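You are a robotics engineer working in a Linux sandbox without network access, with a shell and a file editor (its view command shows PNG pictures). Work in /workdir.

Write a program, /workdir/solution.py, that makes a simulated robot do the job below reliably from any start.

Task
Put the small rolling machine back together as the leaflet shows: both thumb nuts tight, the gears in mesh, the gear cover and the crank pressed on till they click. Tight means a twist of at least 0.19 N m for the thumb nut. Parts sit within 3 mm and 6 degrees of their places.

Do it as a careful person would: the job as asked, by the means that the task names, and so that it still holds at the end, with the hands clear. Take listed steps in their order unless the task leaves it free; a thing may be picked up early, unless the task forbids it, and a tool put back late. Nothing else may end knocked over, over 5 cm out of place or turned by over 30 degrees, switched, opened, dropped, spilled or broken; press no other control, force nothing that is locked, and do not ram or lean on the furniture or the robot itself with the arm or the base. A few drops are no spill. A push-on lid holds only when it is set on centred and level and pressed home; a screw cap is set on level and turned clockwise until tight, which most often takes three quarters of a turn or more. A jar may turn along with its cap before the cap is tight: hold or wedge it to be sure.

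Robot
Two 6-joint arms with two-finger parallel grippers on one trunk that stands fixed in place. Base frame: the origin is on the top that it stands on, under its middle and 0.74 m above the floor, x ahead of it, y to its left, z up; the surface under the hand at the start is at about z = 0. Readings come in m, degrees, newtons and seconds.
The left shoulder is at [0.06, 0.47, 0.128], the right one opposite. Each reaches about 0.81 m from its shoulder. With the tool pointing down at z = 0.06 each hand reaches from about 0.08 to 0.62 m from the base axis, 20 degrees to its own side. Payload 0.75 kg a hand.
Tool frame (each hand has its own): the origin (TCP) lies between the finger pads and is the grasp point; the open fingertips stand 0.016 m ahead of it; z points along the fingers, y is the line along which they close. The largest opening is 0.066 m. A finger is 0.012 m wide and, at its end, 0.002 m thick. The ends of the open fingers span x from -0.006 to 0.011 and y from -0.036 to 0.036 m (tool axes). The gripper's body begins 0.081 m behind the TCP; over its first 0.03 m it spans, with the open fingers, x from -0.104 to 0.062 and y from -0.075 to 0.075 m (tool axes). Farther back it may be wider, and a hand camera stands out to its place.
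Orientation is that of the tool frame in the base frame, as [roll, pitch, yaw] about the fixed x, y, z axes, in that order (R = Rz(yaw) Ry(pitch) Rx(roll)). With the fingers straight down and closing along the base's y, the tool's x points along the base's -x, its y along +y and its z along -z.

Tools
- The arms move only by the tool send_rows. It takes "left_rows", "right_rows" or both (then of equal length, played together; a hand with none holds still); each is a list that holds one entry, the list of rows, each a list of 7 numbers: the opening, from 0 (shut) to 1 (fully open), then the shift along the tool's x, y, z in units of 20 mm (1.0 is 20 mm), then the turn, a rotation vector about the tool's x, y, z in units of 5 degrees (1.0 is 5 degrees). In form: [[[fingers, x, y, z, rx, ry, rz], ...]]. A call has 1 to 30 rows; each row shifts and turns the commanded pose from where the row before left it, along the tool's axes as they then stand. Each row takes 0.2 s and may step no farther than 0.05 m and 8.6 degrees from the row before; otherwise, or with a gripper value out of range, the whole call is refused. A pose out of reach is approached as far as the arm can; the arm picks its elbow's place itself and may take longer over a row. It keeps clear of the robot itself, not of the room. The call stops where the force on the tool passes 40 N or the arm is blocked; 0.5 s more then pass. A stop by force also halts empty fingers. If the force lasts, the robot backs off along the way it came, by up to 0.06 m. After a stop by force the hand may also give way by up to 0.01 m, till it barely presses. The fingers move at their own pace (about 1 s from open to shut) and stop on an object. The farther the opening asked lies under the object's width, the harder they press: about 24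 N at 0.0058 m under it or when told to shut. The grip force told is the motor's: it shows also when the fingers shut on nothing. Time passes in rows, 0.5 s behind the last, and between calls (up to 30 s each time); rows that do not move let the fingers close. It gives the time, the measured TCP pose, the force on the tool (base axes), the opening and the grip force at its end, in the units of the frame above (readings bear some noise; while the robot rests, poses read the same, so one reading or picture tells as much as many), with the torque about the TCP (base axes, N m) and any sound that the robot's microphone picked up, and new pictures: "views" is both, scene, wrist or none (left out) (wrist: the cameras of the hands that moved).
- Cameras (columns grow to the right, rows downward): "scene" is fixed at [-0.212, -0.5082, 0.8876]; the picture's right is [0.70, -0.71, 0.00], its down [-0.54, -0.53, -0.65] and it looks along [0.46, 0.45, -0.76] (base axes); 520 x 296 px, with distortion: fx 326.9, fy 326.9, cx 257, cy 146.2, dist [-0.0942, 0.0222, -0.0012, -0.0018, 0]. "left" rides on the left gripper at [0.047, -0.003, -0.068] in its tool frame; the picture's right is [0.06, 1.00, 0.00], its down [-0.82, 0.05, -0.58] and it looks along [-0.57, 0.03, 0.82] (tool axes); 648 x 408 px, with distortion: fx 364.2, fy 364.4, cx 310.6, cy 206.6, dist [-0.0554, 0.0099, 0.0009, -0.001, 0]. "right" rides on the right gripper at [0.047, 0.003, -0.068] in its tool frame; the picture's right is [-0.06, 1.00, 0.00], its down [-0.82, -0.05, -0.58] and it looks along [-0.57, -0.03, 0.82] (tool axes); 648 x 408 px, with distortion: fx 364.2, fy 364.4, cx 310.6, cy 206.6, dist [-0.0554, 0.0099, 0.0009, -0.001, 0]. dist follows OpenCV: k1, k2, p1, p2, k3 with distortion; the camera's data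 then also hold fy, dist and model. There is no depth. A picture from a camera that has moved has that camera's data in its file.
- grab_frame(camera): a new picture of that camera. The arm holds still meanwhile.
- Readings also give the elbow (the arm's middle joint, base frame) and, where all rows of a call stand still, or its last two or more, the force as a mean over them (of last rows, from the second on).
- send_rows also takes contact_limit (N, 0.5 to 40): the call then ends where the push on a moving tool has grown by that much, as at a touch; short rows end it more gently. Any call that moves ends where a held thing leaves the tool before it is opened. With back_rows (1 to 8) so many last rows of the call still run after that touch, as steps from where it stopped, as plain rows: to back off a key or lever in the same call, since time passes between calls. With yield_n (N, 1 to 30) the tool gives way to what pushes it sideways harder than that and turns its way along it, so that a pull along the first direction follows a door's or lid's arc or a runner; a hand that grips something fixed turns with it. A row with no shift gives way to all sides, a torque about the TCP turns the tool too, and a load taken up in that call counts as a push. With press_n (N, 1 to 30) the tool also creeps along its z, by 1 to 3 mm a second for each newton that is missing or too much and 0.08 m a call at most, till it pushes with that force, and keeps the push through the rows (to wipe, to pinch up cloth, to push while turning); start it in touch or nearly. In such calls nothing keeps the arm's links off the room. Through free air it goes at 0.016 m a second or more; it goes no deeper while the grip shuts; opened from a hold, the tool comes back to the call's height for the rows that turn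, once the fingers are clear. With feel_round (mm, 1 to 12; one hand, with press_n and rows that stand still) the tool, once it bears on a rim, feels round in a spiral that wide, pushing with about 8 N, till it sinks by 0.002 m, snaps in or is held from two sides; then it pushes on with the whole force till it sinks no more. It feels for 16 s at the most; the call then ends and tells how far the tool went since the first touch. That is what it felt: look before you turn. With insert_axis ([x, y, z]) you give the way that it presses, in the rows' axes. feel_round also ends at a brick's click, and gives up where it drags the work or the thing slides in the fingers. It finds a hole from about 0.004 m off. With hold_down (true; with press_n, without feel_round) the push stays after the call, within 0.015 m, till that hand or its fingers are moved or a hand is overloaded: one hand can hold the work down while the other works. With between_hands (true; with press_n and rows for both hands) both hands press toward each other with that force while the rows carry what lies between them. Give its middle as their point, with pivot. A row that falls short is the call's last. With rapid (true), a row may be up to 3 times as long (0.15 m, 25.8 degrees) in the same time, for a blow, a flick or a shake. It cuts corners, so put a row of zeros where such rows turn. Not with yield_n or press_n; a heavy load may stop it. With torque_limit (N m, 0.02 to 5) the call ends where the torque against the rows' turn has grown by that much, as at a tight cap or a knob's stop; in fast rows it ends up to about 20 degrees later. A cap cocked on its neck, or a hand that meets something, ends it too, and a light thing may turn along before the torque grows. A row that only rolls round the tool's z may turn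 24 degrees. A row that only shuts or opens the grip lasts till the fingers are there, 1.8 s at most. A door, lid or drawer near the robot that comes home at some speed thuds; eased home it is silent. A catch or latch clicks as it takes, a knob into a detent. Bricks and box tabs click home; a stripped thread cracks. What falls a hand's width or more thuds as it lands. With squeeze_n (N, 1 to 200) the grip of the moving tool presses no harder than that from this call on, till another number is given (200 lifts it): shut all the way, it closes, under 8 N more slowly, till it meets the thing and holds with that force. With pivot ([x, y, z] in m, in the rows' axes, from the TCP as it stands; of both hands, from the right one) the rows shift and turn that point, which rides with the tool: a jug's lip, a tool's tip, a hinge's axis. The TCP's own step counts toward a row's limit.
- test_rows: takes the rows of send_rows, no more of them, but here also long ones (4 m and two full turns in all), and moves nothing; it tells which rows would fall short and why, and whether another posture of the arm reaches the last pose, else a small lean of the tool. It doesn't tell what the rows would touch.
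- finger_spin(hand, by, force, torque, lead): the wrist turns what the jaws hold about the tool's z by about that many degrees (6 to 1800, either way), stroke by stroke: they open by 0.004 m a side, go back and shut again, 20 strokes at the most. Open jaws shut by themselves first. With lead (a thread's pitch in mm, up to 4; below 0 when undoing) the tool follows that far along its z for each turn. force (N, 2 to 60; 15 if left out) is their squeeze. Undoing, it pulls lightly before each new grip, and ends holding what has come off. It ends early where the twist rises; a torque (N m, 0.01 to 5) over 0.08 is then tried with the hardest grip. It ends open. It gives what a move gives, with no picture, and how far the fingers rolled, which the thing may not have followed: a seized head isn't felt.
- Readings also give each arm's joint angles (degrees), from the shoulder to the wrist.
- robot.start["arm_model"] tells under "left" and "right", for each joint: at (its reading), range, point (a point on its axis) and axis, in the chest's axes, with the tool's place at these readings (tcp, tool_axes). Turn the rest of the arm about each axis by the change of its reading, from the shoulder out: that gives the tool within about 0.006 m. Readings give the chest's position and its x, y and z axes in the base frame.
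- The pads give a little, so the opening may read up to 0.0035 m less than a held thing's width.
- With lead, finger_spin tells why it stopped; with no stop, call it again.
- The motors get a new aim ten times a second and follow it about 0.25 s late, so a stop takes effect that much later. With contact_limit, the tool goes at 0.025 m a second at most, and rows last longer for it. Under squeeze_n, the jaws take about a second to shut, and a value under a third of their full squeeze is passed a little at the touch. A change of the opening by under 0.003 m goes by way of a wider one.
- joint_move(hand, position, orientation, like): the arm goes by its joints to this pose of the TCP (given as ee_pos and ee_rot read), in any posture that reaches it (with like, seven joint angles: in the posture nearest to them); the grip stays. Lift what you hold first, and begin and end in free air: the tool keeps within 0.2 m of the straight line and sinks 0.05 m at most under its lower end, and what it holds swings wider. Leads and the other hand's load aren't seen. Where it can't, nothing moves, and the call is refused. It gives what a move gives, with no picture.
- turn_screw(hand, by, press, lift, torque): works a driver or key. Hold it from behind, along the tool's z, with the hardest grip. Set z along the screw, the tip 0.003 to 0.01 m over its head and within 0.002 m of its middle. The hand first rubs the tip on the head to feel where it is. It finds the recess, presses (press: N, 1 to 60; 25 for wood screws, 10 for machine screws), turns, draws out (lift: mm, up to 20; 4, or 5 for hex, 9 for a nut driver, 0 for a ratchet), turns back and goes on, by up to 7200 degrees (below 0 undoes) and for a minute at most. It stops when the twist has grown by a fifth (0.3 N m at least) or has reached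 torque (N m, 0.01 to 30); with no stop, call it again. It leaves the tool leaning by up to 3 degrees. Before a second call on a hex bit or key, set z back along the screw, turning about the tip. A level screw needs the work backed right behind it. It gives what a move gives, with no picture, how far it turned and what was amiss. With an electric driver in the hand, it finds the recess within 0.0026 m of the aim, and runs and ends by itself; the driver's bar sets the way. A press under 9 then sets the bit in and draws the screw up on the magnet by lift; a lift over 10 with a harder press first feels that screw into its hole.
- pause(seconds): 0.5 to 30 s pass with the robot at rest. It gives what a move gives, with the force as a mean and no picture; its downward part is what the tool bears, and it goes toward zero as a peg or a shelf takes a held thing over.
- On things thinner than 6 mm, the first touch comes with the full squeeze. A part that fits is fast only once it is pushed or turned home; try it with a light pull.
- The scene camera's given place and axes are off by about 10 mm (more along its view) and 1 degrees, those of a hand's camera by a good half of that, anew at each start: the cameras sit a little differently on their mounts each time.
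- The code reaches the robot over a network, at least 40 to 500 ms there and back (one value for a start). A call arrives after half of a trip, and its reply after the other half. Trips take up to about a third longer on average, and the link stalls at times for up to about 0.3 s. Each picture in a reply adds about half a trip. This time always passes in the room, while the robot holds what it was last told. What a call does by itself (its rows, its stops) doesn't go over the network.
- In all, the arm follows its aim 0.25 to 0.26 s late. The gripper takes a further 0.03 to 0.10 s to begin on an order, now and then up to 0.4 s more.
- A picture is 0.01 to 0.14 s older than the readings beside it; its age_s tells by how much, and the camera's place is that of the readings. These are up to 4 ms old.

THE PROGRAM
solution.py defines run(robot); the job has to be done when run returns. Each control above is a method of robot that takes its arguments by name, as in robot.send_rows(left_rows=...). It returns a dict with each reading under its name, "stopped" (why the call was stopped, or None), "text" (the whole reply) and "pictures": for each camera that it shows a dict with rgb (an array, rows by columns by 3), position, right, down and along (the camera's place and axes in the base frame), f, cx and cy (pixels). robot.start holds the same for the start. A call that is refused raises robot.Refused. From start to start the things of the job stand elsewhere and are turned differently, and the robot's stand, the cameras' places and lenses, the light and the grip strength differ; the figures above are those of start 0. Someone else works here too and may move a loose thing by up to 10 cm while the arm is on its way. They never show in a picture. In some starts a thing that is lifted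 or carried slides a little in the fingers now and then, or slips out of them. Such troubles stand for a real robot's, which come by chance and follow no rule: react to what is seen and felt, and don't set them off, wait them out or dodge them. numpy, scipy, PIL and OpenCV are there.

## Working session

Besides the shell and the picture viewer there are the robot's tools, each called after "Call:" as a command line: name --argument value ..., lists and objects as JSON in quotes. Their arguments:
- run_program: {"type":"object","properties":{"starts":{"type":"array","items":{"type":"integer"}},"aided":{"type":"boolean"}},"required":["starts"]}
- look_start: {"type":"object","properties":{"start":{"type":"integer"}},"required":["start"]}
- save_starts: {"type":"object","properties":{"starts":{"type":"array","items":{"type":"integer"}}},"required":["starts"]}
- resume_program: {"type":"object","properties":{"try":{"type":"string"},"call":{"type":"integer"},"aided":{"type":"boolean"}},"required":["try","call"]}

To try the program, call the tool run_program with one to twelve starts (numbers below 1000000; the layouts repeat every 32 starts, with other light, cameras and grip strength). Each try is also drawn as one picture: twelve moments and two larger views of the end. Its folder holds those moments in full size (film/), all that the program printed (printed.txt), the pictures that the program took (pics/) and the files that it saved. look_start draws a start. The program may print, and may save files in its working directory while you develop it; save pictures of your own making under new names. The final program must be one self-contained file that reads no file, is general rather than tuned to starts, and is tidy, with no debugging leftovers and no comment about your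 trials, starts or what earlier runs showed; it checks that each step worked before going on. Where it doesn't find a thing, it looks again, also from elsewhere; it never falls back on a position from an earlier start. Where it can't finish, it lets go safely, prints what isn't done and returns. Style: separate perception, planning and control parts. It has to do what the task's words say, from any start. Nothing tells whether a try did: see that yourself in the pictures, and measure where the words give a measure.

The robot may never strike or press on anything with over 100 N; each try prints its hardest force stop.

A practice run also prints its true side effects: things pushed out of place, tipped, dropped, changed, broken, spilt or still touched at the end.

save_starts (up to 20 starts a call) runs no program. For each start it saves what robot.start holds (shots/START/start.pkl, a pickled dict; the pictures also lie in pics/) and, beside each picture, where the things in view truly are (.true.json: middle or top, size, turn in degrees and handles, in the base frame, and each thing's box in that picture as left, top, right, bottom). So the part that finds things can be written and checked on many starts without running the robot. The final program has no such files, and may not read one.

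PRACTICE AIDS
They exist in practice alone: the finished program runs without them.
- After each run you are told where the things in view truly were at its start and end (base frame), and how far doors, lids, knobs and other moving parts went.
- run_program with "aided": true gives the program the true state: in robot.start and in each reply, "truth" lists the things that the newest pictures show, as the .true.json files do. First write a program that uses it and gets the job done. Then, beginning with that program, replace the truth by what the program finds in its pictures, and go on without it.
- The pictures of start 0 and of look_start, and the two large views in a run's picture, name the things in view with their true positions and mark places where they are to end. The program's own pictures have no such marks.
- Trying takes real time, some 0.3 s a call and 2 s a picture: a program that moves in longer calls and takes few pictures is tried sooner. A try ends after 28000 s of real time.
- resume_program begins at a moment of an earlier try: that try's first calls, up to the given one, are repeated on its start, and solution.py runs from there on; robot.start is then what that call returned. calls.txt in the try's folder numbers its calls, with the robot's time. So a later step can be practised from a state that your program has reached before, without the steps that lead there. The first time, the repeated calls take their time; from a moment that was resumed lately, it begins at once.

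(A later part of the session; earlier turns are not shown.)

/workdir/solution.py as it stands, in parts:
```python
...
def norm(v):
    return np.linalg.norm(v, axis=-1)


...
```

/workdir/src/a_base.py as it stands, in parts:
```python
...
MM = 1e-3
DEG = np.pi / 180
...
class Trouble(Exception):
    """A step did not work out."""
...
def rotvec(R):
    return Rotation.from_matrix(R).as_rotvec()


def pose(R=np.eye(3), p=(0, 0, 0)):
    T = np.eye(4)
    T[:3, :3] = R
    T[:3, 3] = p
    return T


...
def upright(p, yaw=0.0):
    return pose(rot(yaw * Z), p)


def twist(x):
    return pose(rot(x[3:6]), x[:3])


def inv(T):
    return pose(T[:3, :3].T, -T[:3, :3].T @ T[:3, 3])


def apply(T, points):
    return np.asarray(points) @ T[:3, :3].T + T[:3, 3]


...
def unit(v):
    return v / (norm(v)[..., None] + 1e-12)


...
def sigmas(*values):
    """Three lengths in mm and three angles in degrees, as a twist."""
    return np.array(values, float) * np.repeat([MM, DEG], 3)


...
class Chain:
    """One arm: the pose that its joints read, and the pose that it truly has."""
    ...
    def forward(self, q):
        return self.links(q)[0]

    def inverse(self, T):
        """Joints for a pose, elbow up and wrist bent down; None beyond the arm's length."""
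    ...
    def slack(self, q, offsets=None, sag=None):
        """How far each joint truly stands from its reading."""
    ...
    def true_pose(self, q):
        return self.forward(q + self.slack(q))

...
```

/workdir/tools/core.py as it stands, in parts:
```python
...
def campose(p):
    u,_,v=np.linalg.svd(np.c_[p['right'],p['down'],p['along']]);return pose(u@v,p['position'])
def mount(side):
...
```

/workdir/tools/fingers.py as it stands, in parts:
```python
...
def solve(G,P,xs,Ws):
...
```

Call:
run_program --starts '[0]' --aided true

```text
start 0: the program crashed; ended at 101 s after 68 calls; force stops 0; side effects: none; picture: runs/007_start0/film.png
truly, at the start (base frame, m): end housing middle [0.145, 0.175, 0.078], turned 84.0 degrees; long roller middle [0.32, 0.36, 0.093], turned -96.0 degrees; short roller middle [0.314, 0.301, 0.085], turned -96.0 degrees; side plate middle [0.29, -0.109, 0.015], turned -80.0 degrees; blue wiper middle [0.25, 0.367, 0.066], turned -96.0 degrees; spacer tube middle [0.308, 0.241, 0.075], turned -96.0 degrees; nylon bush middle [0.212, 0.051, 0.007], turned -7.0 degrees; brass gear middle [0.234, 0.14, 0.005], turned -57.0 degrees; blue wiper middle [0.244, 0.307, 0.066], turned -96.0 degrees; spacer tube middle [0.238, 0.248, 0.075], turned -96.0 degrees; nylon bush middle [0.132, -0.183, 0.007], turned 45.0 degrees; brass gear middle [0.404, 0.074, 0.005], turned 48.0 degrees; thumb nut middle [0.283, 0.043, 0.009], turned -78.0 degrees; thumb nut middle [0.364, 0.006, 0.009], turned -44.0 degrees; gear cover middle [0.096, -0.286, 0.013], turned -27.0 degrees; crank middle [0.407, 0.241, 0.018], turned -120.0 degrees
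truly, at the end (base frame, m): end housing middle [0.145, 0.175, 0.078], turned 84.0 degrees; long roller middle [0.32, 0.36, 0.093], turned -96.0 degrees; short roller middle [0.314, 0.301, 0.085], turned -96.0 degrees; side plate middle [0.29, -0.109, 0.015], turned -80.0 degrees; blue wiper middle [0.25, 0.367, 0.066], turned -96.0 degrees; spacer tube middle [0.308, 0.241, 0.075], turned -96.0 degrees; nylon bush middle [0.212, 0.051, 0.007], turned -7.0 degrees; brass gear middle [0.234, 0.14, 0.005], turned -57.0 degrees; blue wiper middle [0.244, 0.307, 0.066], turned -96.0 degrees; spacer tube middle [0.238, 0.248, 0.075], turned -96.0 degrees; nylon bush middle [0.132, -0.183, 0.007], turned 45.0 degrees; brass gear middle [0.404, 0.074, 0.005], turned 48.0 degrees; thumb nut middle [0.283, 0.043, 0.009], turned -78.0 degrees; thumb nut middle [0.364, 0.006, 0.009], turned -44.0 degrees; gear cover middle [0.096, -0.286, 0.013], turned -27.0 degrees; crank middle [0.407, 0.241, 0.018], turned -120.0 degrees
Traceback (most recent call last):
  File "solution.py", line 196, in run
    L.play([q0]*2+[q0+a*(-1)**i*DEG*np.array([.6,.8,.8,.5,.5,.6]) for i,a in enumerate(np.linspace(1.1,.2,10)) for _ in range(2)]+[q0])
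    ~~~~~~^^^^^^^^^^^^^^^^^^^^^^^^^^^^^^^^^^^^^^^^^^^^^^^^^^^^^^^^^^^^^^^^^^^^^^^^^^^^^^^^^^^^^^^^^^^^^^^^^^^^^^^^^^^^^^^^^^^^^^^^^^^^^
  File "solution.py", line 180, in play
    s.take(s.r.send_rows(**{s.side+'_rows':[rows]},**kw));s.c=np.array(qs[-1])
           ~~~~~~~~~~~~~^^^^^^^^^^^^^^^^^^^^^^^^^^^^^^^^
Refused: row 1 steps farther than a row can; nothing moved
```

```bash
cd /workdir; sed -i 's/            L.play(\[q0\]\*2+\[q0+a/            L.to(q0);L.play([q0+a/' solution.py; cat > /tmp/mock.py <<'E'
import runpy,pickle,numpy as np
class M:
    start=pickle.load(open('/workdir/shots/0/start.pkl','rb'))
    def send_rows(s,left_rows):
        r=np.array(left_rows[0]);assert len(r)<=30 and np.linalg.norm(r[:,1:4],axis=1).max()<2.5 and np.linalg.norm(r[:,4:],axis=1).max()<1.72;return s.start
runpy.run_path('/workdir/solution.py')['run'](M())
E
cd /tmp; python3 mock.py
```

```text
(no output)
```

Call:
run_program --starts '[0]' --aided true

```text
start 0: the program ran to its end; ended at 225 s after 152 calls; force stops 0; side effects: none; picture: runs/008_start0/film.png
truly, at the start (base frame, m): end housing middle [0.145, 0.175, 0.078], turned 84.0 degrees; long roller middle [0.32, 0.36, 0.093], turned -96.0 degrees; short roller middle [0.314, 0.301, 0.085], turned -96.0 degrees; side plate middle [0.29, -0.109, 0.015], turned -80.0 degrees; blue wiper middle [0.25, 0.367, 0.066], turned -96.0 degrees; spacer tube middle [0.308, 0.241, 0.075], turned -96.0 degrees; nylon bush middle [0.212, 0.051, 0.007], turned -7.0 degrees; brass gear middle [0.234, 0.14, 0.005], turned -57.0 degrees; blue wiper middle [0.244, 0.307, 0.066], turned -96.0 degrees; spacer tube middle [0.238, 0.248, 0.075], turned -96.0 degrees; nylon bush middle [0.132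, -0.183, 0.007], turned 45.0 degrees; brass gear middle [0.404, 0.074, 0.005], turned 48.0 degrees; thumb nut middle [0.283, 0.043, 0.009], turned -78.0 degrees; thumb nut middle [0.364, 0.006, 0.009], turned -44.0 degrees; gear cover middle [0.096, -0.286, 0.013], turned -27.0 degrees; crank middle [0.407, 0.241, 0.018], turned -120.0 degrees
truly, at the end (base frame, m): end housing middle [0.145, 0.175, 0.078], turned 84.0 degrees; long roller middle [0.32, 0.36, 0.093], turned -96.0 degrees; short roller middle [0.314, 0.301, 0.085], turned -96.0 degrees; side plate middle [0.29, -0.109, 0.015], turned -80.0 degrees; blue wiper middle [0.25, 0.367, 0.066], turned -96.0 degrees; spacer tube middle [0.308, 0.241, 0.075], turned -96.0 degrees; nylon bush middle [0.212, 0.051, 0.007], turned -7.0 degrees; brass gear middle [0.234, 0.14, 0.005], turned -57.0 degrees; blue wiper middle [0.244, 0.307, 0.066], turned -96.0 degrees; spacer tube middle [0.238, 0.248, 0.075], turned -96.0 degrees; nylon bush middle [0.132, -0.183, 0.007], turned 45.0 degrees; brass gear middle [0.404, 0.074, 0.005], turned 48.0 degrees; thumb nut middle [0.283, 0.043, 0.009], turned -78.0 degrees; thumb nut middle [0.364, 0.006, 0.009], turned -44.0 degrees; gear cover middle [0.096, -0.286, 0.013], turned -27.0 degrees; crank middle [0.407, 0.241, 0.018], turned -120.0 degrees
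```

```bash
cd /workdir; python3 - <<'E'
import pickle,numpy as np,glob
np.set_printoptions(precision=2,suppress=True,linewidth=200)
L=pickle.load(open(sorted(glob.glob('runs/*_start0/log.pkl'))[-1],'rb'))
E=lambda d:np.degrees(d['q']-d['c'])
S=[d for d in L if d['tag']=='stairs'];n=len(S)//2
for a,b in zip(S[:n],S[n:]):print(np.degrees(a['c']-S[0]['c'])[0].round(1),np.degrees(a['q']-S[0]['c']),np.degrees(b['q']-S[n]['c']))
B=[d for d in L if d['tag']=='big']
for i in range(0,len(B),3):print('big',np.sign(B[i+1]['c']-B[i]['c']).astype(int),E(B[i+1]),E(B[i+2])-E(B[i+1]))
D=[d for d in L if d['tag']=='dither'][2::3]
for h in(D[:8],D[8:]):e=np.array([E(d) for d in h]);print('dither',e.mean(0),e.std(0))
E
```

```text
0.0 [-0.    0.03 -0.03 -0.64 -0.04  0.48] [-0.1  -0.1   0.35 -0.89 -0.08 -0.43]
0.2 [ 0.23 -0.01  0.39 -0.56 -0.2   0.32] [ 0.19  0.37  0.43 -0.84  0.4  -0.04]
0.4 [ 0.34  0.05  0.35 -0.19  0.21  0.44] [ 0.32  0.42  0.4  -0.65  0.64  0.09]
0.6 [0.63 0.31 0.4  0.2  0.22 0.86] [ 0.4   0.52  0.66 -0.35  0.5   0.19]
0.8 [0.96 0.53 0.62 0.26 0.58 1.2 ] [ 0.67  0.92  0.68 -0.04  0.93  0.56]
1.0 [0.99 0.64 0.83 0.65 0.58 1.26] [ 0.98  1.01  0.84 -0.04  0.9   0.96]
0.8 [1.   0.88 0.81 0.32 0.84 1.25] [0.99 1.11 0.83 0.02 0.68 0.88]
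0.6 [1.02 0.92 0.75 0.24 0.57 1.26] [ 0.98  1.14  0.78 -0.24  0.58  0.96]
0.4 [ 1.07  0.72  0.83 -0.03  0.16  1.29] [ 0.99  1.2   0.68 -0.27  0.53  0.97]
0.2 [ 0.83  0.67  0.78 -0.13  0.06  1.04] [ 0.86  1.11  0.67 -0.36  0.12  0.74]
0.0 [ 0.66  0.53  0.68 -0.31 -0.12  0.77] [ 0.81  1.16  0.36 -0.84  0.24  0.67]
-0.2 [ 0.38  0.34  0.31 -0.38 -0.16  0.37] [ 0.55  1.16  0.16 -1.05 -0.13  0.3 ]
-0.4 [ 0.11  0.19  0.2  -0.55 -0.42  0.  ] [ 0.25  1.15  0.05 -1.13 -0.21  0.01]
-0.6 [ 0.1   0.04 -0.1  -1.   -0.6  -0.03] [ 0.04  0.93 -0.17 -1.4  -0.52 -0.3 ]
-0.8 [-0.27 -0.14 -0.28 -0.95 -0.75 -0.39] [-0.25  0.91 -0.62 -1.43 -0.47 -0.6 ]
-1.0 [-0.34 -0.43 -0.37 -1.31 -0.91 -0.48] [-0.42  0.32 -0.56 -1.69 -1.03 -0.77]
-1.2 [-0.61 -0.47 -0.85 -1.36 -0.89 -0.75] [-0.68  0.08 -0.57 -1.71 -1.19 -1.02]
-1.4 [-0.63 -0.78 -0.97 -1.8  -1.11 -0.78] [-0.73  0.15 -1.07 -2.25 -1.12 -1.19]
-1.2 [-0.6  -0.84 -1.06 -1.68 -1.15 -0.75] [-0.73  0.05 -1.06 -2.25 -1.03 -1.1 ]
-1.0 [-0.6  -0.82 -1.1  -1.59 -1.02 -0.75] [-0.74 -0.02 -0.98 -1.74 -1.1  -1.09]
-0.8 [-0.66 -0.89 -1.   -1.51 -0.84 -0.8 ] [-0.72 -0.05 -0.93 -1.52 -0.77 -1.07]
-0.6 [-0.65 -0.72 -0.95 -1.05 -0.61 -0.68] [-0.7   0.03 -0.8  -1.43 -0.7  -1.15]
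-0.4 [-0.24 -0.76 -0.61 -1.08 -0.71 -0.27] [-0.53 -0.05 -0.56 -1.43 -0.53 -0.88]
-0.2 [-0.27 -0.57 -0.49 -0.76 -0.09 -0.29] [-0.52  0.2  -0.53 -1.06  0.02 -0.76]
0.0 [-0.24 -0.45 -0.14 -0.39 -0.12 -0.15] [-0.02  0.21 -0.08 -0.99 -0.24 -0.25]
0.2 [ 0.23 -0.25  0.16 -0.42 -0.22  0.33] [ 0.03  0.22  0.38 -0.6  -0.21 -0.08]
0.4 [ 0.32  0.1   0.11 -0.18  0.3   0.53] [ 0.42  0.72  0.35 -0.61  0.17  0.29]
big [ 1 -1 -1 -1  1  1] [-0.3   0.26  1.33 -0.12 -0.29 -0.39] [ 0.22 -0.07 -0.2  -0.18  0.05  0.21]
big [-1 -1  1  1 -1  1] [ 0.75  0.4  -0.08 -0.53  0.04  0.13] [-0.04 -0.03  0.06  0.1  -0.03 -0.04]
big [ 1 -1  1  1 -1 -1] [ 0.38  0.32  0.05 -0.72 -0.12  1.05] [ 0.05 -0.08  0.07  0.01 -0.1  -0.15]
big [ 1  1 -1 -1 -1 -1] [-0.1  -0.49  0.79 -0.44  0.27  0.48] [-0.02  0.02 -0.06  0.01 -0.06 -0.02]
big [-1  1  1 -1  1  1] [ 0.69 -0.39 -0.35 -0.43 -0.09 -0.23] [ 0.02  0.01  0.2  -0.02 -0.01  0.22]
big [ 1  1 -1  1  1  1] [ 0.18 -0.66  0.67 -0.71  0.03 -0.05] [ 0.02  0.14 -0.04  0.29  0.03  0.04]
big [-1  1 -1  1  1 -1] [ 0.91 -0.59  1.   -0.61 -0.35  0.69] [-0.02  0.03 -0.05 -0.    0.02 -0.02]
big [ 1  1  1  1  1 -1] [-0.21 -0.54 -0.4  -0.63 -0.01  0.46] [-0.01  0.16  0.15  0.27  0.21 -0.4 ]
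big [ 1  1 -1 -1  1 -1] [-0.06  0.29  0.45 -0.68  0.03  0.42] [ 0.01  0.12 -0.24 -0.09  0.15  0.  ]
big [-1 -1 -1  1 -1 -1] [ 0.65  1.09  1.33 -1.12 -0.21  0.7 ] [ 0.   -0.   -0.21  0.03 -0.01  0.  ]
big [ 1  1  1  1  1 -1] [-0.05  0.03  0.02 -0.95 -0.35  0.22] [ 0.01  0.02  0.18  0.07 -0.01 -0.09]
big [-1 -1 -1 -1  1  1] [ 0.41  1.6   0.53 -0.78 -0.08 -0.23] [-0.03 -0.08 -0.05 -0.03  0.03 -0.03]
big [-1  1 -1  1 -1 -1] [ 0.43  0.38  0.01 -0.94  0.57  0.28] [-0.01 -0.01 -0.05  0.06 -0.07 -0.01]
big [ 1 -1  1 -1 -1  1] [-0.13  1.76 -0.9  -0.69  0.53 -0.27] [ 0.02 -0.03  0.06 -0.09  0.01  0.02]
big [ 1  1 -1 -1 -1 -1] [-0.15  0.36  0.43 -0.58  0.27  0.42] [ 0.04  0.05 -0.07 -0.16 -0.13  0.03]
big [-1 -1 -1  1  1  1] [ 0.14  2.04 -0.22 -0.96  0.4  -0.81] [-0.02  0.01 -0.28  0.09  0.24 -0.02]
dither [ 0.12  0.08  0.18 -0.52 -0.07  0.12] [0.2  0.13 0.23 0.09 0.14 0.18]
dither [ 0.12  0.72  0.19 -0.87  0.02 -0.18] [0.1  0.14 0.27 0.1  0.24 0.15]
```

```bash
cd /workdir; cat > src/b_shapes.py <<'E'


# ---------------------------------------------------------------------------
# Shapes: what a thing looks like, and the room that it takes
# ---------------------------------------------------------------------------

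class Shape:
    """Edges for the camera and solids for hiding and collisions; built in mm.

    An edge's sign is 1 where it is darker on its inner side, -1 where it is
    brighter there, and 0 where that depends on the background.
    """

    def __init__(self, name, pitch=1.5):
        self.name, self.pitch = name, pitch
        self.points, self.tangents, self.signs = np.zeros((0, 3)), np.zeros((0, 3)), np.zeros(0)
        self.flanks, self.cylinders, self.boxes = [], [], []

    def _add(self, points, tangents, sign):
        self.points = np.vstack([self.points, points * MM])
        self.tangents = np.vstack([self.tangents, tangents])
        self.signs = np.r_[self.signs, np.full(len(points), sign)]
        return self

    def line(self, a, b, sign=0, pitch=None):
        a, b = np.array(a, float), np.array(b, float)
        n = max(1, int(norm(b - a) / (pitch or self.pitch)) - 1)
        t = np.arange(1, n + 1)[:, None] / (n + 1)
        return self._add(a + t * (b - a), np.tile(unit(b - a), (n, 1)), sign)

    def frame(self, hx, hy, z, x=0, sign=0, pitch=None):
        corners = [(x - hx, -hy, z), (x + hx, -hy, z), (x + hx, hy, z), (x - hx, hy, z)]
        for a, b in zip(corners, corners[1:] + corners[:1]):
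            self.line(a, b, sign, pitch)
        return self

    def ring(self, r, z, x=0, sign=0):
        a = np.linspace(0, 2 * np.pi, max(16, int(2 * np.pi * r / self.pitch)), endpoint=False)
        c, s = np.cos(a), np.sin(a)
        return self._add(np.c_[x + r * c, r * s, z + 0 * a], np.c_[-s, c, 0 * a], sign)

    def flank(self, r, z0, z1, x=0, pitch=None):
        """The two lines along which a cylinder stands out from its background."""
        n = max(2, int((z1 - z0) / (pitch or self.pitch)))
        self.flanks.append((x * MM, r * MM, (z0 + (np.arange(n) + 0.5) * (z1 - z0) / n) * MM))
        return self

    def cylinder(self, r, z0, z1, x=0):
        self.cylinders.append(np.array([x, r, z0, z1]) * MM)
        return self

    def box(self, hx, hy, z0, z1, x=0, y=0):
        self.boxes.append(np.array([[x - hx, y - hy, z0], [x + hx, y + hy, z1]]) * MM)
        return self

    def edges(self, eye):
        """Points, tangents and signs of the edges as seen from a place in the shape's frame."""
        points, tangents, signs = [self.points], [self.tangents], [self.signs]
        for x, r, heights in self.flanks:
            to_eye = eye[:2] - [x, 0]
            if norm(to_eye) < 1.3 * r:
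                continue
            for side in (-1, 1):
                a = np.arctan2(to_eye[1], to_eye[0]) + side * np.arccos(r / norm(to_eye))
                points.append(np.c_[x + r * np.cos(a) + 0 * heights, r * np.sin(a) + 0 * heights, heights])
                tangents.append(np.tile(Z, (len(heights), 1)))
                signs.append(0 * heights)
        return np.vstack(points), np.vstack(tangents), np.concatenate(signs)

    def hides(self, points, eye, grow):
        """Which points the solids, grown by so much, hide from the eye."""
        ray = eye - points
        ray[np.abs(ray) < 1e-9] = 1e-9
        hidden = np.zeros(len(points), bool)
        for low, high in self.boxes:
            t0, t1 = (low - grow - points) / ray, (high + grow - points) / ray
            enter, leave = np.minimum(t0, t1).max(1), np.maximum(t0, t1).min(1)
            hidden |= np.maximum(enter, 0) < np.minimum(leave, 1)
        for x, r, z0, z1 in self.cylinders:
            p, d = points[:, :2] - [x, 0], ray[:, :2]
            dd = (d * d).sum(1)
            middle = -(p * d).sum(1) / dd
            half = np.sqrt(np.maximum(middle ** 2 - ((p * p).sum(1) - (r + grow) ** 2) / dd, 0))
            t0, t1 = (z0 - grow - points[:, 2]) / ray[:, 2], (z1 + grow - points[:, 2]) / ray[:, 2]
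            enter = np.maximum(middle - half, np.minimum(t0, t1))
            leave = np.minimum(middle + half, np.maximum(t0, t1))
            hidden |= np.maximum(enter, 0) < np.minimum(leave, 1)
        return hidden


def finger_shape(opening):
    """The outlines that the fingers show to their own camera, in the tool's frame."""
    shape = Shape("fingers", 1.2)
    for side in (1, -1):
        def at(x, y, z):
            return x, side * (y + opening / MM / 2), z
        shape.line(at(-1.2, 0, 16), at(6.5, 0, 16), -side, 1.0)
        shape.line(at(-1.2, 0, 16), at(-25.5, 6.7, -50.3), side, 2.2)
        shape.line(at(8.92, 2.13, 15), at(12.0, 8.87, -0.4), -side, 1.0)
    return shape
E
cat > src/c_kit.py <<'E'


# The kit.  Each part has its origin on its axis in its lowest face, z up.
DECK = 26            # top of the housing's base
ROD_X, SLOT_X, ROLLER_X = 54, 32, 13
ROD_TOP = 156


def housing_shape():
    shape = Shape("end housing", 2.0).frame(66, 33, DECK, pitch=4).box(66, 33, 0, DECK)
    shape.ring(6.45, DECK, ROLLER_X, 1).ring(4.4, DECK, -ROLLER_X, 1)
    for side in (-1, 1):
        shape.frame(3.4, 10.45, DECK, side * SLOT_X, 1, 3).cylinder(3, DECK, ROD_TOP, side * ROD_X)
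        shape.flank(2.95, DECK + 8, 138, side * ROD_X, 5).ring(2.5, ROD_TOP, side * ROD_X)
    return shape


HOUSING = housing_shape()
E
cat > src/d_vision.py <<'E'


# ---------------------------------------------------------------------------
# Perception: fitting a shape to a picture
# ---------------------------------------------------------------------------

LINEAR = ((np.arange(256) / 255) ** 2.2).astype(np.float32)


def sample(image, pixels):
    pixels = np.ascontiguousarray(pixels, np.float32)
    return cv2.remap(image, pixels, None, cv2.INTER_LINEAR, borderMode=cv2.BORDER_REPLICATE)


class Picture:
    """A picture in linear light with its lens, and where the camera stood."""

    def __init__(self, data):
        self.rgb = np.asarray(data["rgb"], np.uint8)
        light = cv2.GaussianBlur(LINEAR[self.rgb], (0, 0), 0.6)
        self.light = light * np.float32(0.25 / max(np.percentile(light[::4, ::4, 1], 65), 0.01))
        self.size = np.array(self.rgb.shape[1::-1])
        self.focal = np.array([data["f"], data.get("fy", data["f"])])
        self.centre = np.array([data["cx"], data["cy"]])
        self.lens = np.array(data.get("dist", np.zeros(5)), float)
        u, _, v = np.linalg.svd(np.c_[data["right"], data["down"], data["along"]])
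        self.pose = pose(u @ v, data["position"])
        self.free = np.zeros(self.rgb.shape[:2], np.float32)
        self.free[3:-3, 3:-3] = 1
        self.joints = None
        self._maps = {}

    def project(self, points):
        """Pixels of points in the camera's frame."""
        depth = np.maximum(points[..., 2], 0.004)
        x, y = points[..., 0] / depth, points[..., 1] / depth
        r = np.minimum(x * x + y * y, 2)
        k1, k2, p1, p2, k3 = self.lens
        k = 1 + r * (k1 + r * (k2 + r * k3))
        bent = np.stack([x * k + 2 * p1 * x * y + p2 * (r + 2 * x * x),
                         y * k + 2 * p2 * x * y + p1 * (r + 2 * y * y)], -1)
        return bent * self.focal + self.centre

    def pixels(self, points):
        """Pixels of points in the base frame."""
        return self.project(apply(inv(self.pose), points))

    def shows(self, points):
        return sample(self.free, self.pixels(np.atleast_2d(points))[None])[0] > 0.99

    def mask_fingers(self, mount, opening):
        outline = np.array([[30, 70, -36], [30, 14, -36], [15.9, 17.4, -20], [8.9, 2.1, 15.5], [8.7, 0, 16],
                            [-1.2, 0, 16], [-25.5, 6.7, -50.3]]) * MM + opening / 2 * Y
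        covered = np.zeros(self.free.shape, np.uint8)
        for side in (1, -1):
            pixels = self.project(apply(inv(mount), outline * [1, side, 1]))
            border = self.centre[0] + side * 2000
            polygon = np.vstack([pixels, [[pixels[-1, 0], 900], [border, 900], [border, pixels[0, 1]]]])
            cv2.fillPoly(covered, [np.clip(polygon, -3000, 3000).astype(np.int32)], 1)
        self.free[cv2.dilate(covered, np.ones((7, 7), np.uint8)) > 0] = 0

    def edge_map(self, blur):
        """Smoothed edge directions: two channels regardless of sign, two with it."""
        if 0 not in self._maps:
            tone = np.sqrt(self.light) * 255
            gx, gy = cv2.Sobel(tone, -1, 1, 0) / 4, cv2.Sobel(tone, -1, 0, 1) / 4
            energy = (gx * gx + gy * gy).sum(2)
            scale = self.free / (energy + 20.0 ** 2)
            signed = self.free / np.sqrt(3 * (energy + 40.0 ** 2))
            self._maps[0] = np.dstack([(gx * gx - gy * gy).sum(2) * scale, 2 * (gx * gy).sum(2) * scale,
                                       gx.sum(2) * signed, gy.sum(2) * signed])
        if blur not in self._maps:
            self._maps[blur] = cv2.GaussianBlur(self._maps[0], (0, 0), blur) * np.float32(np.hypot(1, blur / 1.5))
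        return self._maps[blur]

    def find_edges(self, pixels, normals, signs, reach):
        """How far along its normal each pixel is from the likeliest edge, and that edge's strength."""
        half = np.ceil(reach.max()) + 2
        steps = np.arange(-half - 1, half + 1.1, 0.5)
        along = normals[:, ::-1] * [1, -1]
        line = pixels[:, None] + steps[None, :, None] * normals[:, None]
        light = sum(sample(self.light, line + k * along[:, None]) for k in (-1, 0, 1)) / 3
        tone = np.sqrt(light) * 255
        change, steps = tone[:, 4:] - tone[:, :-4], steps[2:-2]
        strength = norm(change) * (change.sum(2) * signs[:, None] >= 0)
        peaks = np.zeros_like(strength)
        peaks[:, 1:-1] = strength[:, 1:-1] * (strength[:, 1:-1] >= np.maximum(strength[:, :-2], strength[:, 2:]))
        liking = np.minimum(peaks, 50 + 0.1 * peaks) * np.exp(-(steps / reach[:, None]) ** 2)
        liking *= np.abs(steps) <= reach[:, None] + 0.25
        rows, best = np.arange(len(pixels)), liking.argmax(1)
        slope = norm(light[:, 4:] - light[:, :-4])
        near = np.clip(best[:, None] + np.arange(-2, 3), 1, len(steps) - 2)
        top = near[rows, slope[rows[:, None], near].argmax(1)]
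        a, b, c = slope[rows, top - 1], slope[rows, top], slope[rows, top + 1]
        offset = steps[top] + 0.5 * np.clip(0.5 * (a - c) / np.minimum(a - 2 * b + c, -1e-9), -1, 1)
        return offset, peaks[rows, best] * (liking[rows, best] > 0)


@dataclass
class Fit:
    pose: np.ndarray        # of the thing, in the base frame
    information: np.ndarray  # what the edges tell of a twist in the thing's frame
    spread: np.ndarray      # root of the twist's covariance afterwards
    support: float          # share of the edge points in view that lie on an edge
    count: int              # edge points in view


def spread_about(pivot, *values):
    """Root of a twist's covariance: so many mm along, and degrees about, axes through a pivot."""
    T = pivot if np.ndim(pivot) == 2 else pose(p=pivot)
    R, p = T[:3, :3], T[:3, 3]
    return np.block([[R, np.cross(p, R.T).T], [np.zeros((3, 3)), R]]) * sigmas(*values)


def visible_edges(picture, shape, T, others):
    eye = picture.pose[:3, 3]
    own_eye = apply(inv(T), eye)
    points, tangents, signs = shape.edges(own_eye)
    seen = ~shape.hides(points, own_eye, -0.35 * MM)
    for other, place in others:
        seen &= ~other.hides(apply(inv(place) @ T, points), apply(inv(place), eye), 0.6 * MM)
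    return points[seen], tangents[seen], signs[seen]


def linearise(picture, T, points, tangents):
    """Pixels, edge normals, and how a twist of the thing moves each pixel along its normal."""
    to_camera = inv(picture.pose) @ T
    pixels = picture.project(apply(to_camera, points))
    moves = np.stack([picture.project(apply(to_camera, points + 1e-5 * e)) - pixels for e in (X, Y, Z)], 1) / 1e-5
    along = unit(np.einsum("nk,nkc->nc", tangents, moves))
    normals = along[:, ::-1] * [-1, 1]
    slopes = np.einsum("nkc,nc->nk", moves, normals)
    return pixels, normals, np.hstack([slopes, np.cross(points, slopes)])


def search(picture, shape, T, spread, others):
    """The best pose within the spread, by annealing a cloud of poses on the edge map."""
    rng = np.random.default_rng(0)
    points, tangents, signs = visible_edges(picture, shape, T, others)
    near = norm((picture.pixels(apply(T, points)) - picture.centre) / picture.size) < 0.8
    chosen = rng.permutation(np.flatnonzero(near))[:220]
    if len(chosen) < 8:
        return np.zeros(spread.shape[1])
    points, tangents, signs = points[chosen], tangents[chosen], signs[chosen]
    _, normals, J = linearise(picture, T, points, tangents)
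    J = J @ spread
    wobble = np.sqrt(np.mean((J * J).sum(1)))
    if wobble < 0.7:
        return np.zeros(spread.shape[1])
    nx, ny = normals.T
    plain = signs == 0
    wanted = np.c_[(nx * nx - ny * ny) * plain, 2 * nx * ny * plain, nx * signs, ny * signs].astype(np.float32)
    to_camera = inv(picture.pose) @ T

    def scores(cloud, blur):
        twists = cloud @ spread.T
        R = (to_camera[:3, :3] @ Rotation.from_rotvec(twists[:, 3:]).as_matrix()).astype(np.float32)
        moved = points.astype(np.float32) @ R.transpose(0, 2, 1)
        moved += apply(to_camera, twists[:, :3])[:, None].astype(np.float32)
        found = np.einsum("snc,nc->sn", sample(picture.edge_map(blur), picture.project(moved)), wanted)
        return np.minimum(found, 0.9).mean(1) - 0.003 * (cloud * cloud).sum(1)

    blurs = [b for b in (8, 4, 2) if b < wobble / 2] + [1, 1]
    cloud = rng.normal(size=(3000 if wobble > 4 else 800, spread.shape[1])) * 1.2
    cloud[0] = 0
    for blur in blurs:
        root = np.linalg.cholesky(np.linalg.inv(np.eye(J.shape[1]) + J.T @ J / len(J) / (0.6 * blur) ** 2))
        for keep in (40, 15):
            elite = cloud[np.argsort(-scores(cloud, blur))[:keep]]
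            cloud = np.vstack([elite, np.repeat(elite, 400 // keep, 0)])
            cloud[keep:] += rng.normal(size=cloud[keep:].shape) @ root.T * rng.uniform(0.2, 1, (len(cloud) - keep, 1))
    return cloud[np.argmax(scores(cloud, 1))]


def locate(picture, shape, guess, spread, others=()):
    """Fit a shape to a picture, from a guess of its pose and the spread of that guess."""
    k = spread.shape[1]
    z = search(picture, shape, guess, spread, others)
    for reach in (3.0, 2.0, 1.5, 1.5):
        T = guess @ twist(spread @ z)
        points, tangents, signs = visible_edges(picture, shape, T, others)
        seen = picture.shows(apply(T, points)) if len(points) else np.zeros(0, bool)
        if seen.sum() < 8:
            return Fit(guess, np.zeros((6, 6)), spread, 0.0, int(seen.sum()))
        pixels, normals, J = linearise(picture, T, points[seen], tangents[seen])
        offset, strength = picture.find_edges(pixels, normals, signs[seen], np.full(len(pixels), reach))
        trust = strength ** 2 / (strength ** 2 + 14.0 ** 2) / 0.45 ** 2
        A, step = J @ spread, np.zeros(k)
        for _ in range(5):
            miss = offset - A @ step
            weight = trust / (1 + (miss / (0.35 * reach)) ** 2) ** 2
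            H = A.T @ (A * weight[:, None]) + np.eye(k)
            step = np.linalg.solve(H, A.T @ (weight * offset) - z)
        z = z + step
    support = np.mean((np.abs(miss) < 0.9) * np.minimum(strength / 16, 1))
    after = spread @ np.linalg.cholesky(np.linalg.inv(H))
    return Fit(guess @ twist(spread @ z), J.T @ (J * weight[:, None]), after, float(support), len(pixels))


# ---------------------------------------------------------------------------
# Perception: calibrating a hand's camera and its arm
# ---------------------------------------------------------------------------

def fit_mount(shots, mount):
    """How the camera sits on the hand, from (picture, opening) pairs that show the fingers."""
    tool = inv(mount)
    spread = spread_about(mount, 5, 5, 7, 0.5, 0.5, 0.5)
    support = []
    for picture, opening in shots:
        picture.pose = np.eye(4)
        fit = locate(picture, finger_shape(opening), tool, spread)
        support.append(fit.support)
        if fit.support > 0.7:
            tool, spread = fit.pose, fit.spread
    if max(support) <= 0.7:
        raise Trouble("the hand's camera does not show its fingers")
    return inv(tool)


class Calibration:
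    """Joint offsets, sag and camera mount of an arm, from views of one thing on the table."""

    PRIOR = np.r_[np.array([1.5, 0.35, 0.35, 3, 3, 4, 0.2, 0.2, 0.3]) * DEG,
                  sigmas(0.5, 0.15, 0.4, 0.1, 0.3, 0.2), sigmas(30, 30, 0.3, 0.02, 0.02, 10)]
    SCATTER = np.diag(sigmas(0.25, 0.25, 0.25, 0.06, 0.06, 0.06) ** 2)

    def __init__(self, chain, mount, landmark):
        self.chain, self.first_mount, self.first_landmark = chain, mount, landmark
        self.x = np.r_[chain.offsets, chain.sag, np.zeros(12)]
        self.root = np.diag(self.PRIOR)
        self.views = []

    def mount(self, x=None):
        return twist((self.x if x is None else x)[9:15]) @ self.first_mount

    def landmark(self, x=None):
        return self.first_landmark @ twist((self.x if x is None else x)[15:])

    def seen_from(self, q, x):
        return inv(self.chain.forward(q + self.chain.slack(q, x[:6], x[6:9])) @ self.mount(x)) @ self.landmark(x)

    def miss(self, q, seen, x):
        D = inv(seen) @ self.seen_from(q, x)
        return np.r_[D[:3, 3], rotvec(D[:3, :3])]

    def slopes(self, q, seen):
        here = self.miss(q, seen, self.x)
        return np.array([self.miss(q, seen, self.x + e) - here for e in 1e-6 * np.eye(len(self.x))]).T / 1e-6

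    def spread(self, q):
        """How far off the landmark may appear from these joints."""
        A = self.slopes(q, self.seen_from(q, self.x)) @ self.root
        return np.linalg.cholesky(2 * A @ A.T + 9 * self.SCATTER)

    def add(self, q, seen, information):
        covariance = np.linalg.inv(information + np.eye(6)) + self.SCATTER
        self.views.append((q, seen, np.linalg.inv(np.linalg.cholesky(covariance))))
        for _ in range(4):
            H, b = np.diag(self.PRIOR ** -2), self.x / self.PRIOR ** 2
            for joints, found, whiten in self.views:
                r, A = whiten @ self.miss(joints, found, self.x), whiten @ self.slopes(joints, found)
                weight = 1 / (1 + r @ r / 30) if len(self.views) > 3 else 1
                H, b = H + weight * A.T @ A, b + weight * A.T @ r
            self.x = self.x - np.linalg.solve(H, b)
        self.root = np.linalg.cholesky(np.linalg.inv(H))
        self.chain.offsets, self.chain.sag = self.x[:6], self.x[6:9]
E
cat > tools/t_cal.py <<'E'
import sys,pickle,time
exec(''.join(open(f'src/{n}.py').read() for n in('a_base','b_shapes','c_kit','d_vision')))
np.set_printoptions(precision=2,suppress=True,linewidth=200)
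def tool(d,side): return pose(Rotation.from_euler('xyz',d[side+'_ee_rot'],degrees=True).as_matrix(),d[side+'_ee_pos'])
for s in(4,7,17):
    L=pickle.load(open(f'runs/005_start{s}/log.pkl','rb'));t0=time.time()
    m0=inv(tool(L[0],'left'))@Picture(L[0]['pictures']['left']).pose
    m=fit_mount([(Picture(L[i]['pictures']['left']),L[i]['left_opening']) for i in(0,4,6)],m0);D=inv(m0)@m;print(D[:3,3]*1e3,rotvec(D[:3,:3])/DEG,time.time()-t0)
    t=[t for d in L for t in d['truth'] if t['name']=='end housing'][0];H=upright([*t['centre'][:2],0],t['yaw']*DEG)
    ch=Chain('left',[.06,.47,.128]);cal=Calibration(ch,m,H);o=[]
    for k,d in enumerate(L[16:][::3]+L[17:][::3]):
        p=Picture(d['pictures']['left']);q=ch.inverse(tool(d,'left'));p.mask_fingers(m,.066);p.pose=ch.true_pose(q)@cal.mount()
        f=locate(p,HOUSING,cal.landmark(),cal.spread(q) if k else spread_about(inv(H)@p.pose,5,5,5,2,2,3));D=inv(cal.landmark())@f.pose
        if k<3 or k%4==0:print(k,round(f.support,2),f.count,apply(D,[0,0,.1])*1e3-[0,0,100],rotvec(D[:3,:3])/DEG)
        if k<8:cal.add(q,inv(p.pose)@f.pose,f.information)
        else:o.append(np.r_[apply(D,[0,0,.1])*1e3-[0,0,100],rotvec(D[:3,:3])/DEG])
    print(s,cal.x[:9]/DEG,cal.x[9:]/np.tile(sigmas(1,1,1,1,1,1),2),np.sqrt(np.mean(np.square(o),0)),time.time()-t0)
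E
python3 tools/t_cal.py
```

```text
[ 6.87 -3.52 -6.52] [0.15 0.48 0.02] 0.12345576286315918
0 0.92 263 [-1.46 10.29  3.46] [1.79 2.03 1.55]
1 0.86 211 [-0.19 -1.13  0.75] [ 0.47  0.16 -0.03]
2 0.82 246 [ 0.07 -0.15  0.03] [0.17 0.18 0.14]
4 0.94 246 [ 0.11 -0.14 -0.18] [-0.01  0.04 -0.02]
8 0.79 261 [ 0.39 -0.17 -0.04] [ 0.06  0.   -0.05]
12 0.87 204 [ 0.21 -0.33 -0.32] [-0.05 -0.01  0.04]
16 0.9 259 [ 0.15  0.17 -0.11] [-0.11 -0.03 -0.01]
20 0.87 262 [0.33 0.03 0.13] [0.   0.14 0.  ]
4 [ 0.18  0.15 -0.04 -2.23 -2.11 -1.11  0.04 -0.    0.1 ] [-0.24  0.01 -0.08  0.09 -0.15  0.   10.45  0.18  0.03 -0.    0.    0.29] [0.26 0.24 0.21 0.09 0.08 0.05] 1.6274354457855225
[ 2.35  3.64 -3.77] [0.14 0.88 0.31] 0.09521222114562988
0 0.88 233 [-1.95 -0.28  0.43] [0.82 0.57 4.91]
1 0.88 255 [1.84 1.13 1.71] [-0.8   0.75 -0.29]
2 0.86 249 [ 0.25 -0.36 -0.39] [ 0.    0.06 -0.01]
4 0.92 256 [-0.17  0.11  0.32] [-0.18  0.11  0.07]
8 0.88 261 [0.44 0.35 0.2 ] [ 0.14  0.06 -0.17]
12 0.88 263 [ 0.2   0.02 -0.62] [-0.17 -0.05  0.07]
16 0.94 263 [0.15 0.15 0.15] [-0.06  0.16 -0.05]
20 0.88 260 [ 0.    0.7  -0.55] [-0.11 -0.1  -0.1 ]
7 [ 0.04  0.05 -0.02 -0.48 -0.1  -4.89  0.02  0.03 -0.15] [ 0.12 -0.15 -0.11  0.06 -0.22  0.01 -1.51  1.02 -0.09  0.   -0.    0.21] [0.29 0.3  0.35 0.14 0.13 0.09] 1.539844274520874
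[4.23 3.62 6.89] [0.03 0.42 0.08] 0.08115291595458984
0 0.92 207 [-2.33 -1.58  0.81] [-1.79  0.46 -2.11]
1 0.93 237 [-1.3  -0.63 -0.76] [ 0.29 -0.69 -0.02]
2 0.82 247 [-0.8  -1.19 -0.24] [-0.2  -0.29  0.1 ]
4 0.87 253 [-0.51 -0.28 -0.12] [ 0.   -0.1   0.01]
8 0.89 261 [-0.18  0.06 -0.21] [-0.04  0.02  0.03]
12 0.9 261 [-0.01  0.23 -0.29] [-0.05 -0.06  0.03]
16 0.92 255 [-0.26 -0.14 -0.03] [-0.   -0.07 -0.02]
20 0.91 257 [-0.4   0.08  0.77] [ 0.15  0.03 -0.01]
17 [ 0.07  0.22 -0.26 -0.81 -0.64  2.51  0.02 -0.03  0.01] [ 0.17 -0.12 -0.32  0.12 -0.18 -0.01 -1.15  4.02 -0.16  0.01 -0.01  0.09] [0.25 0.28 0.4  0.12 0.12 0.08] 1.535287618637085
```

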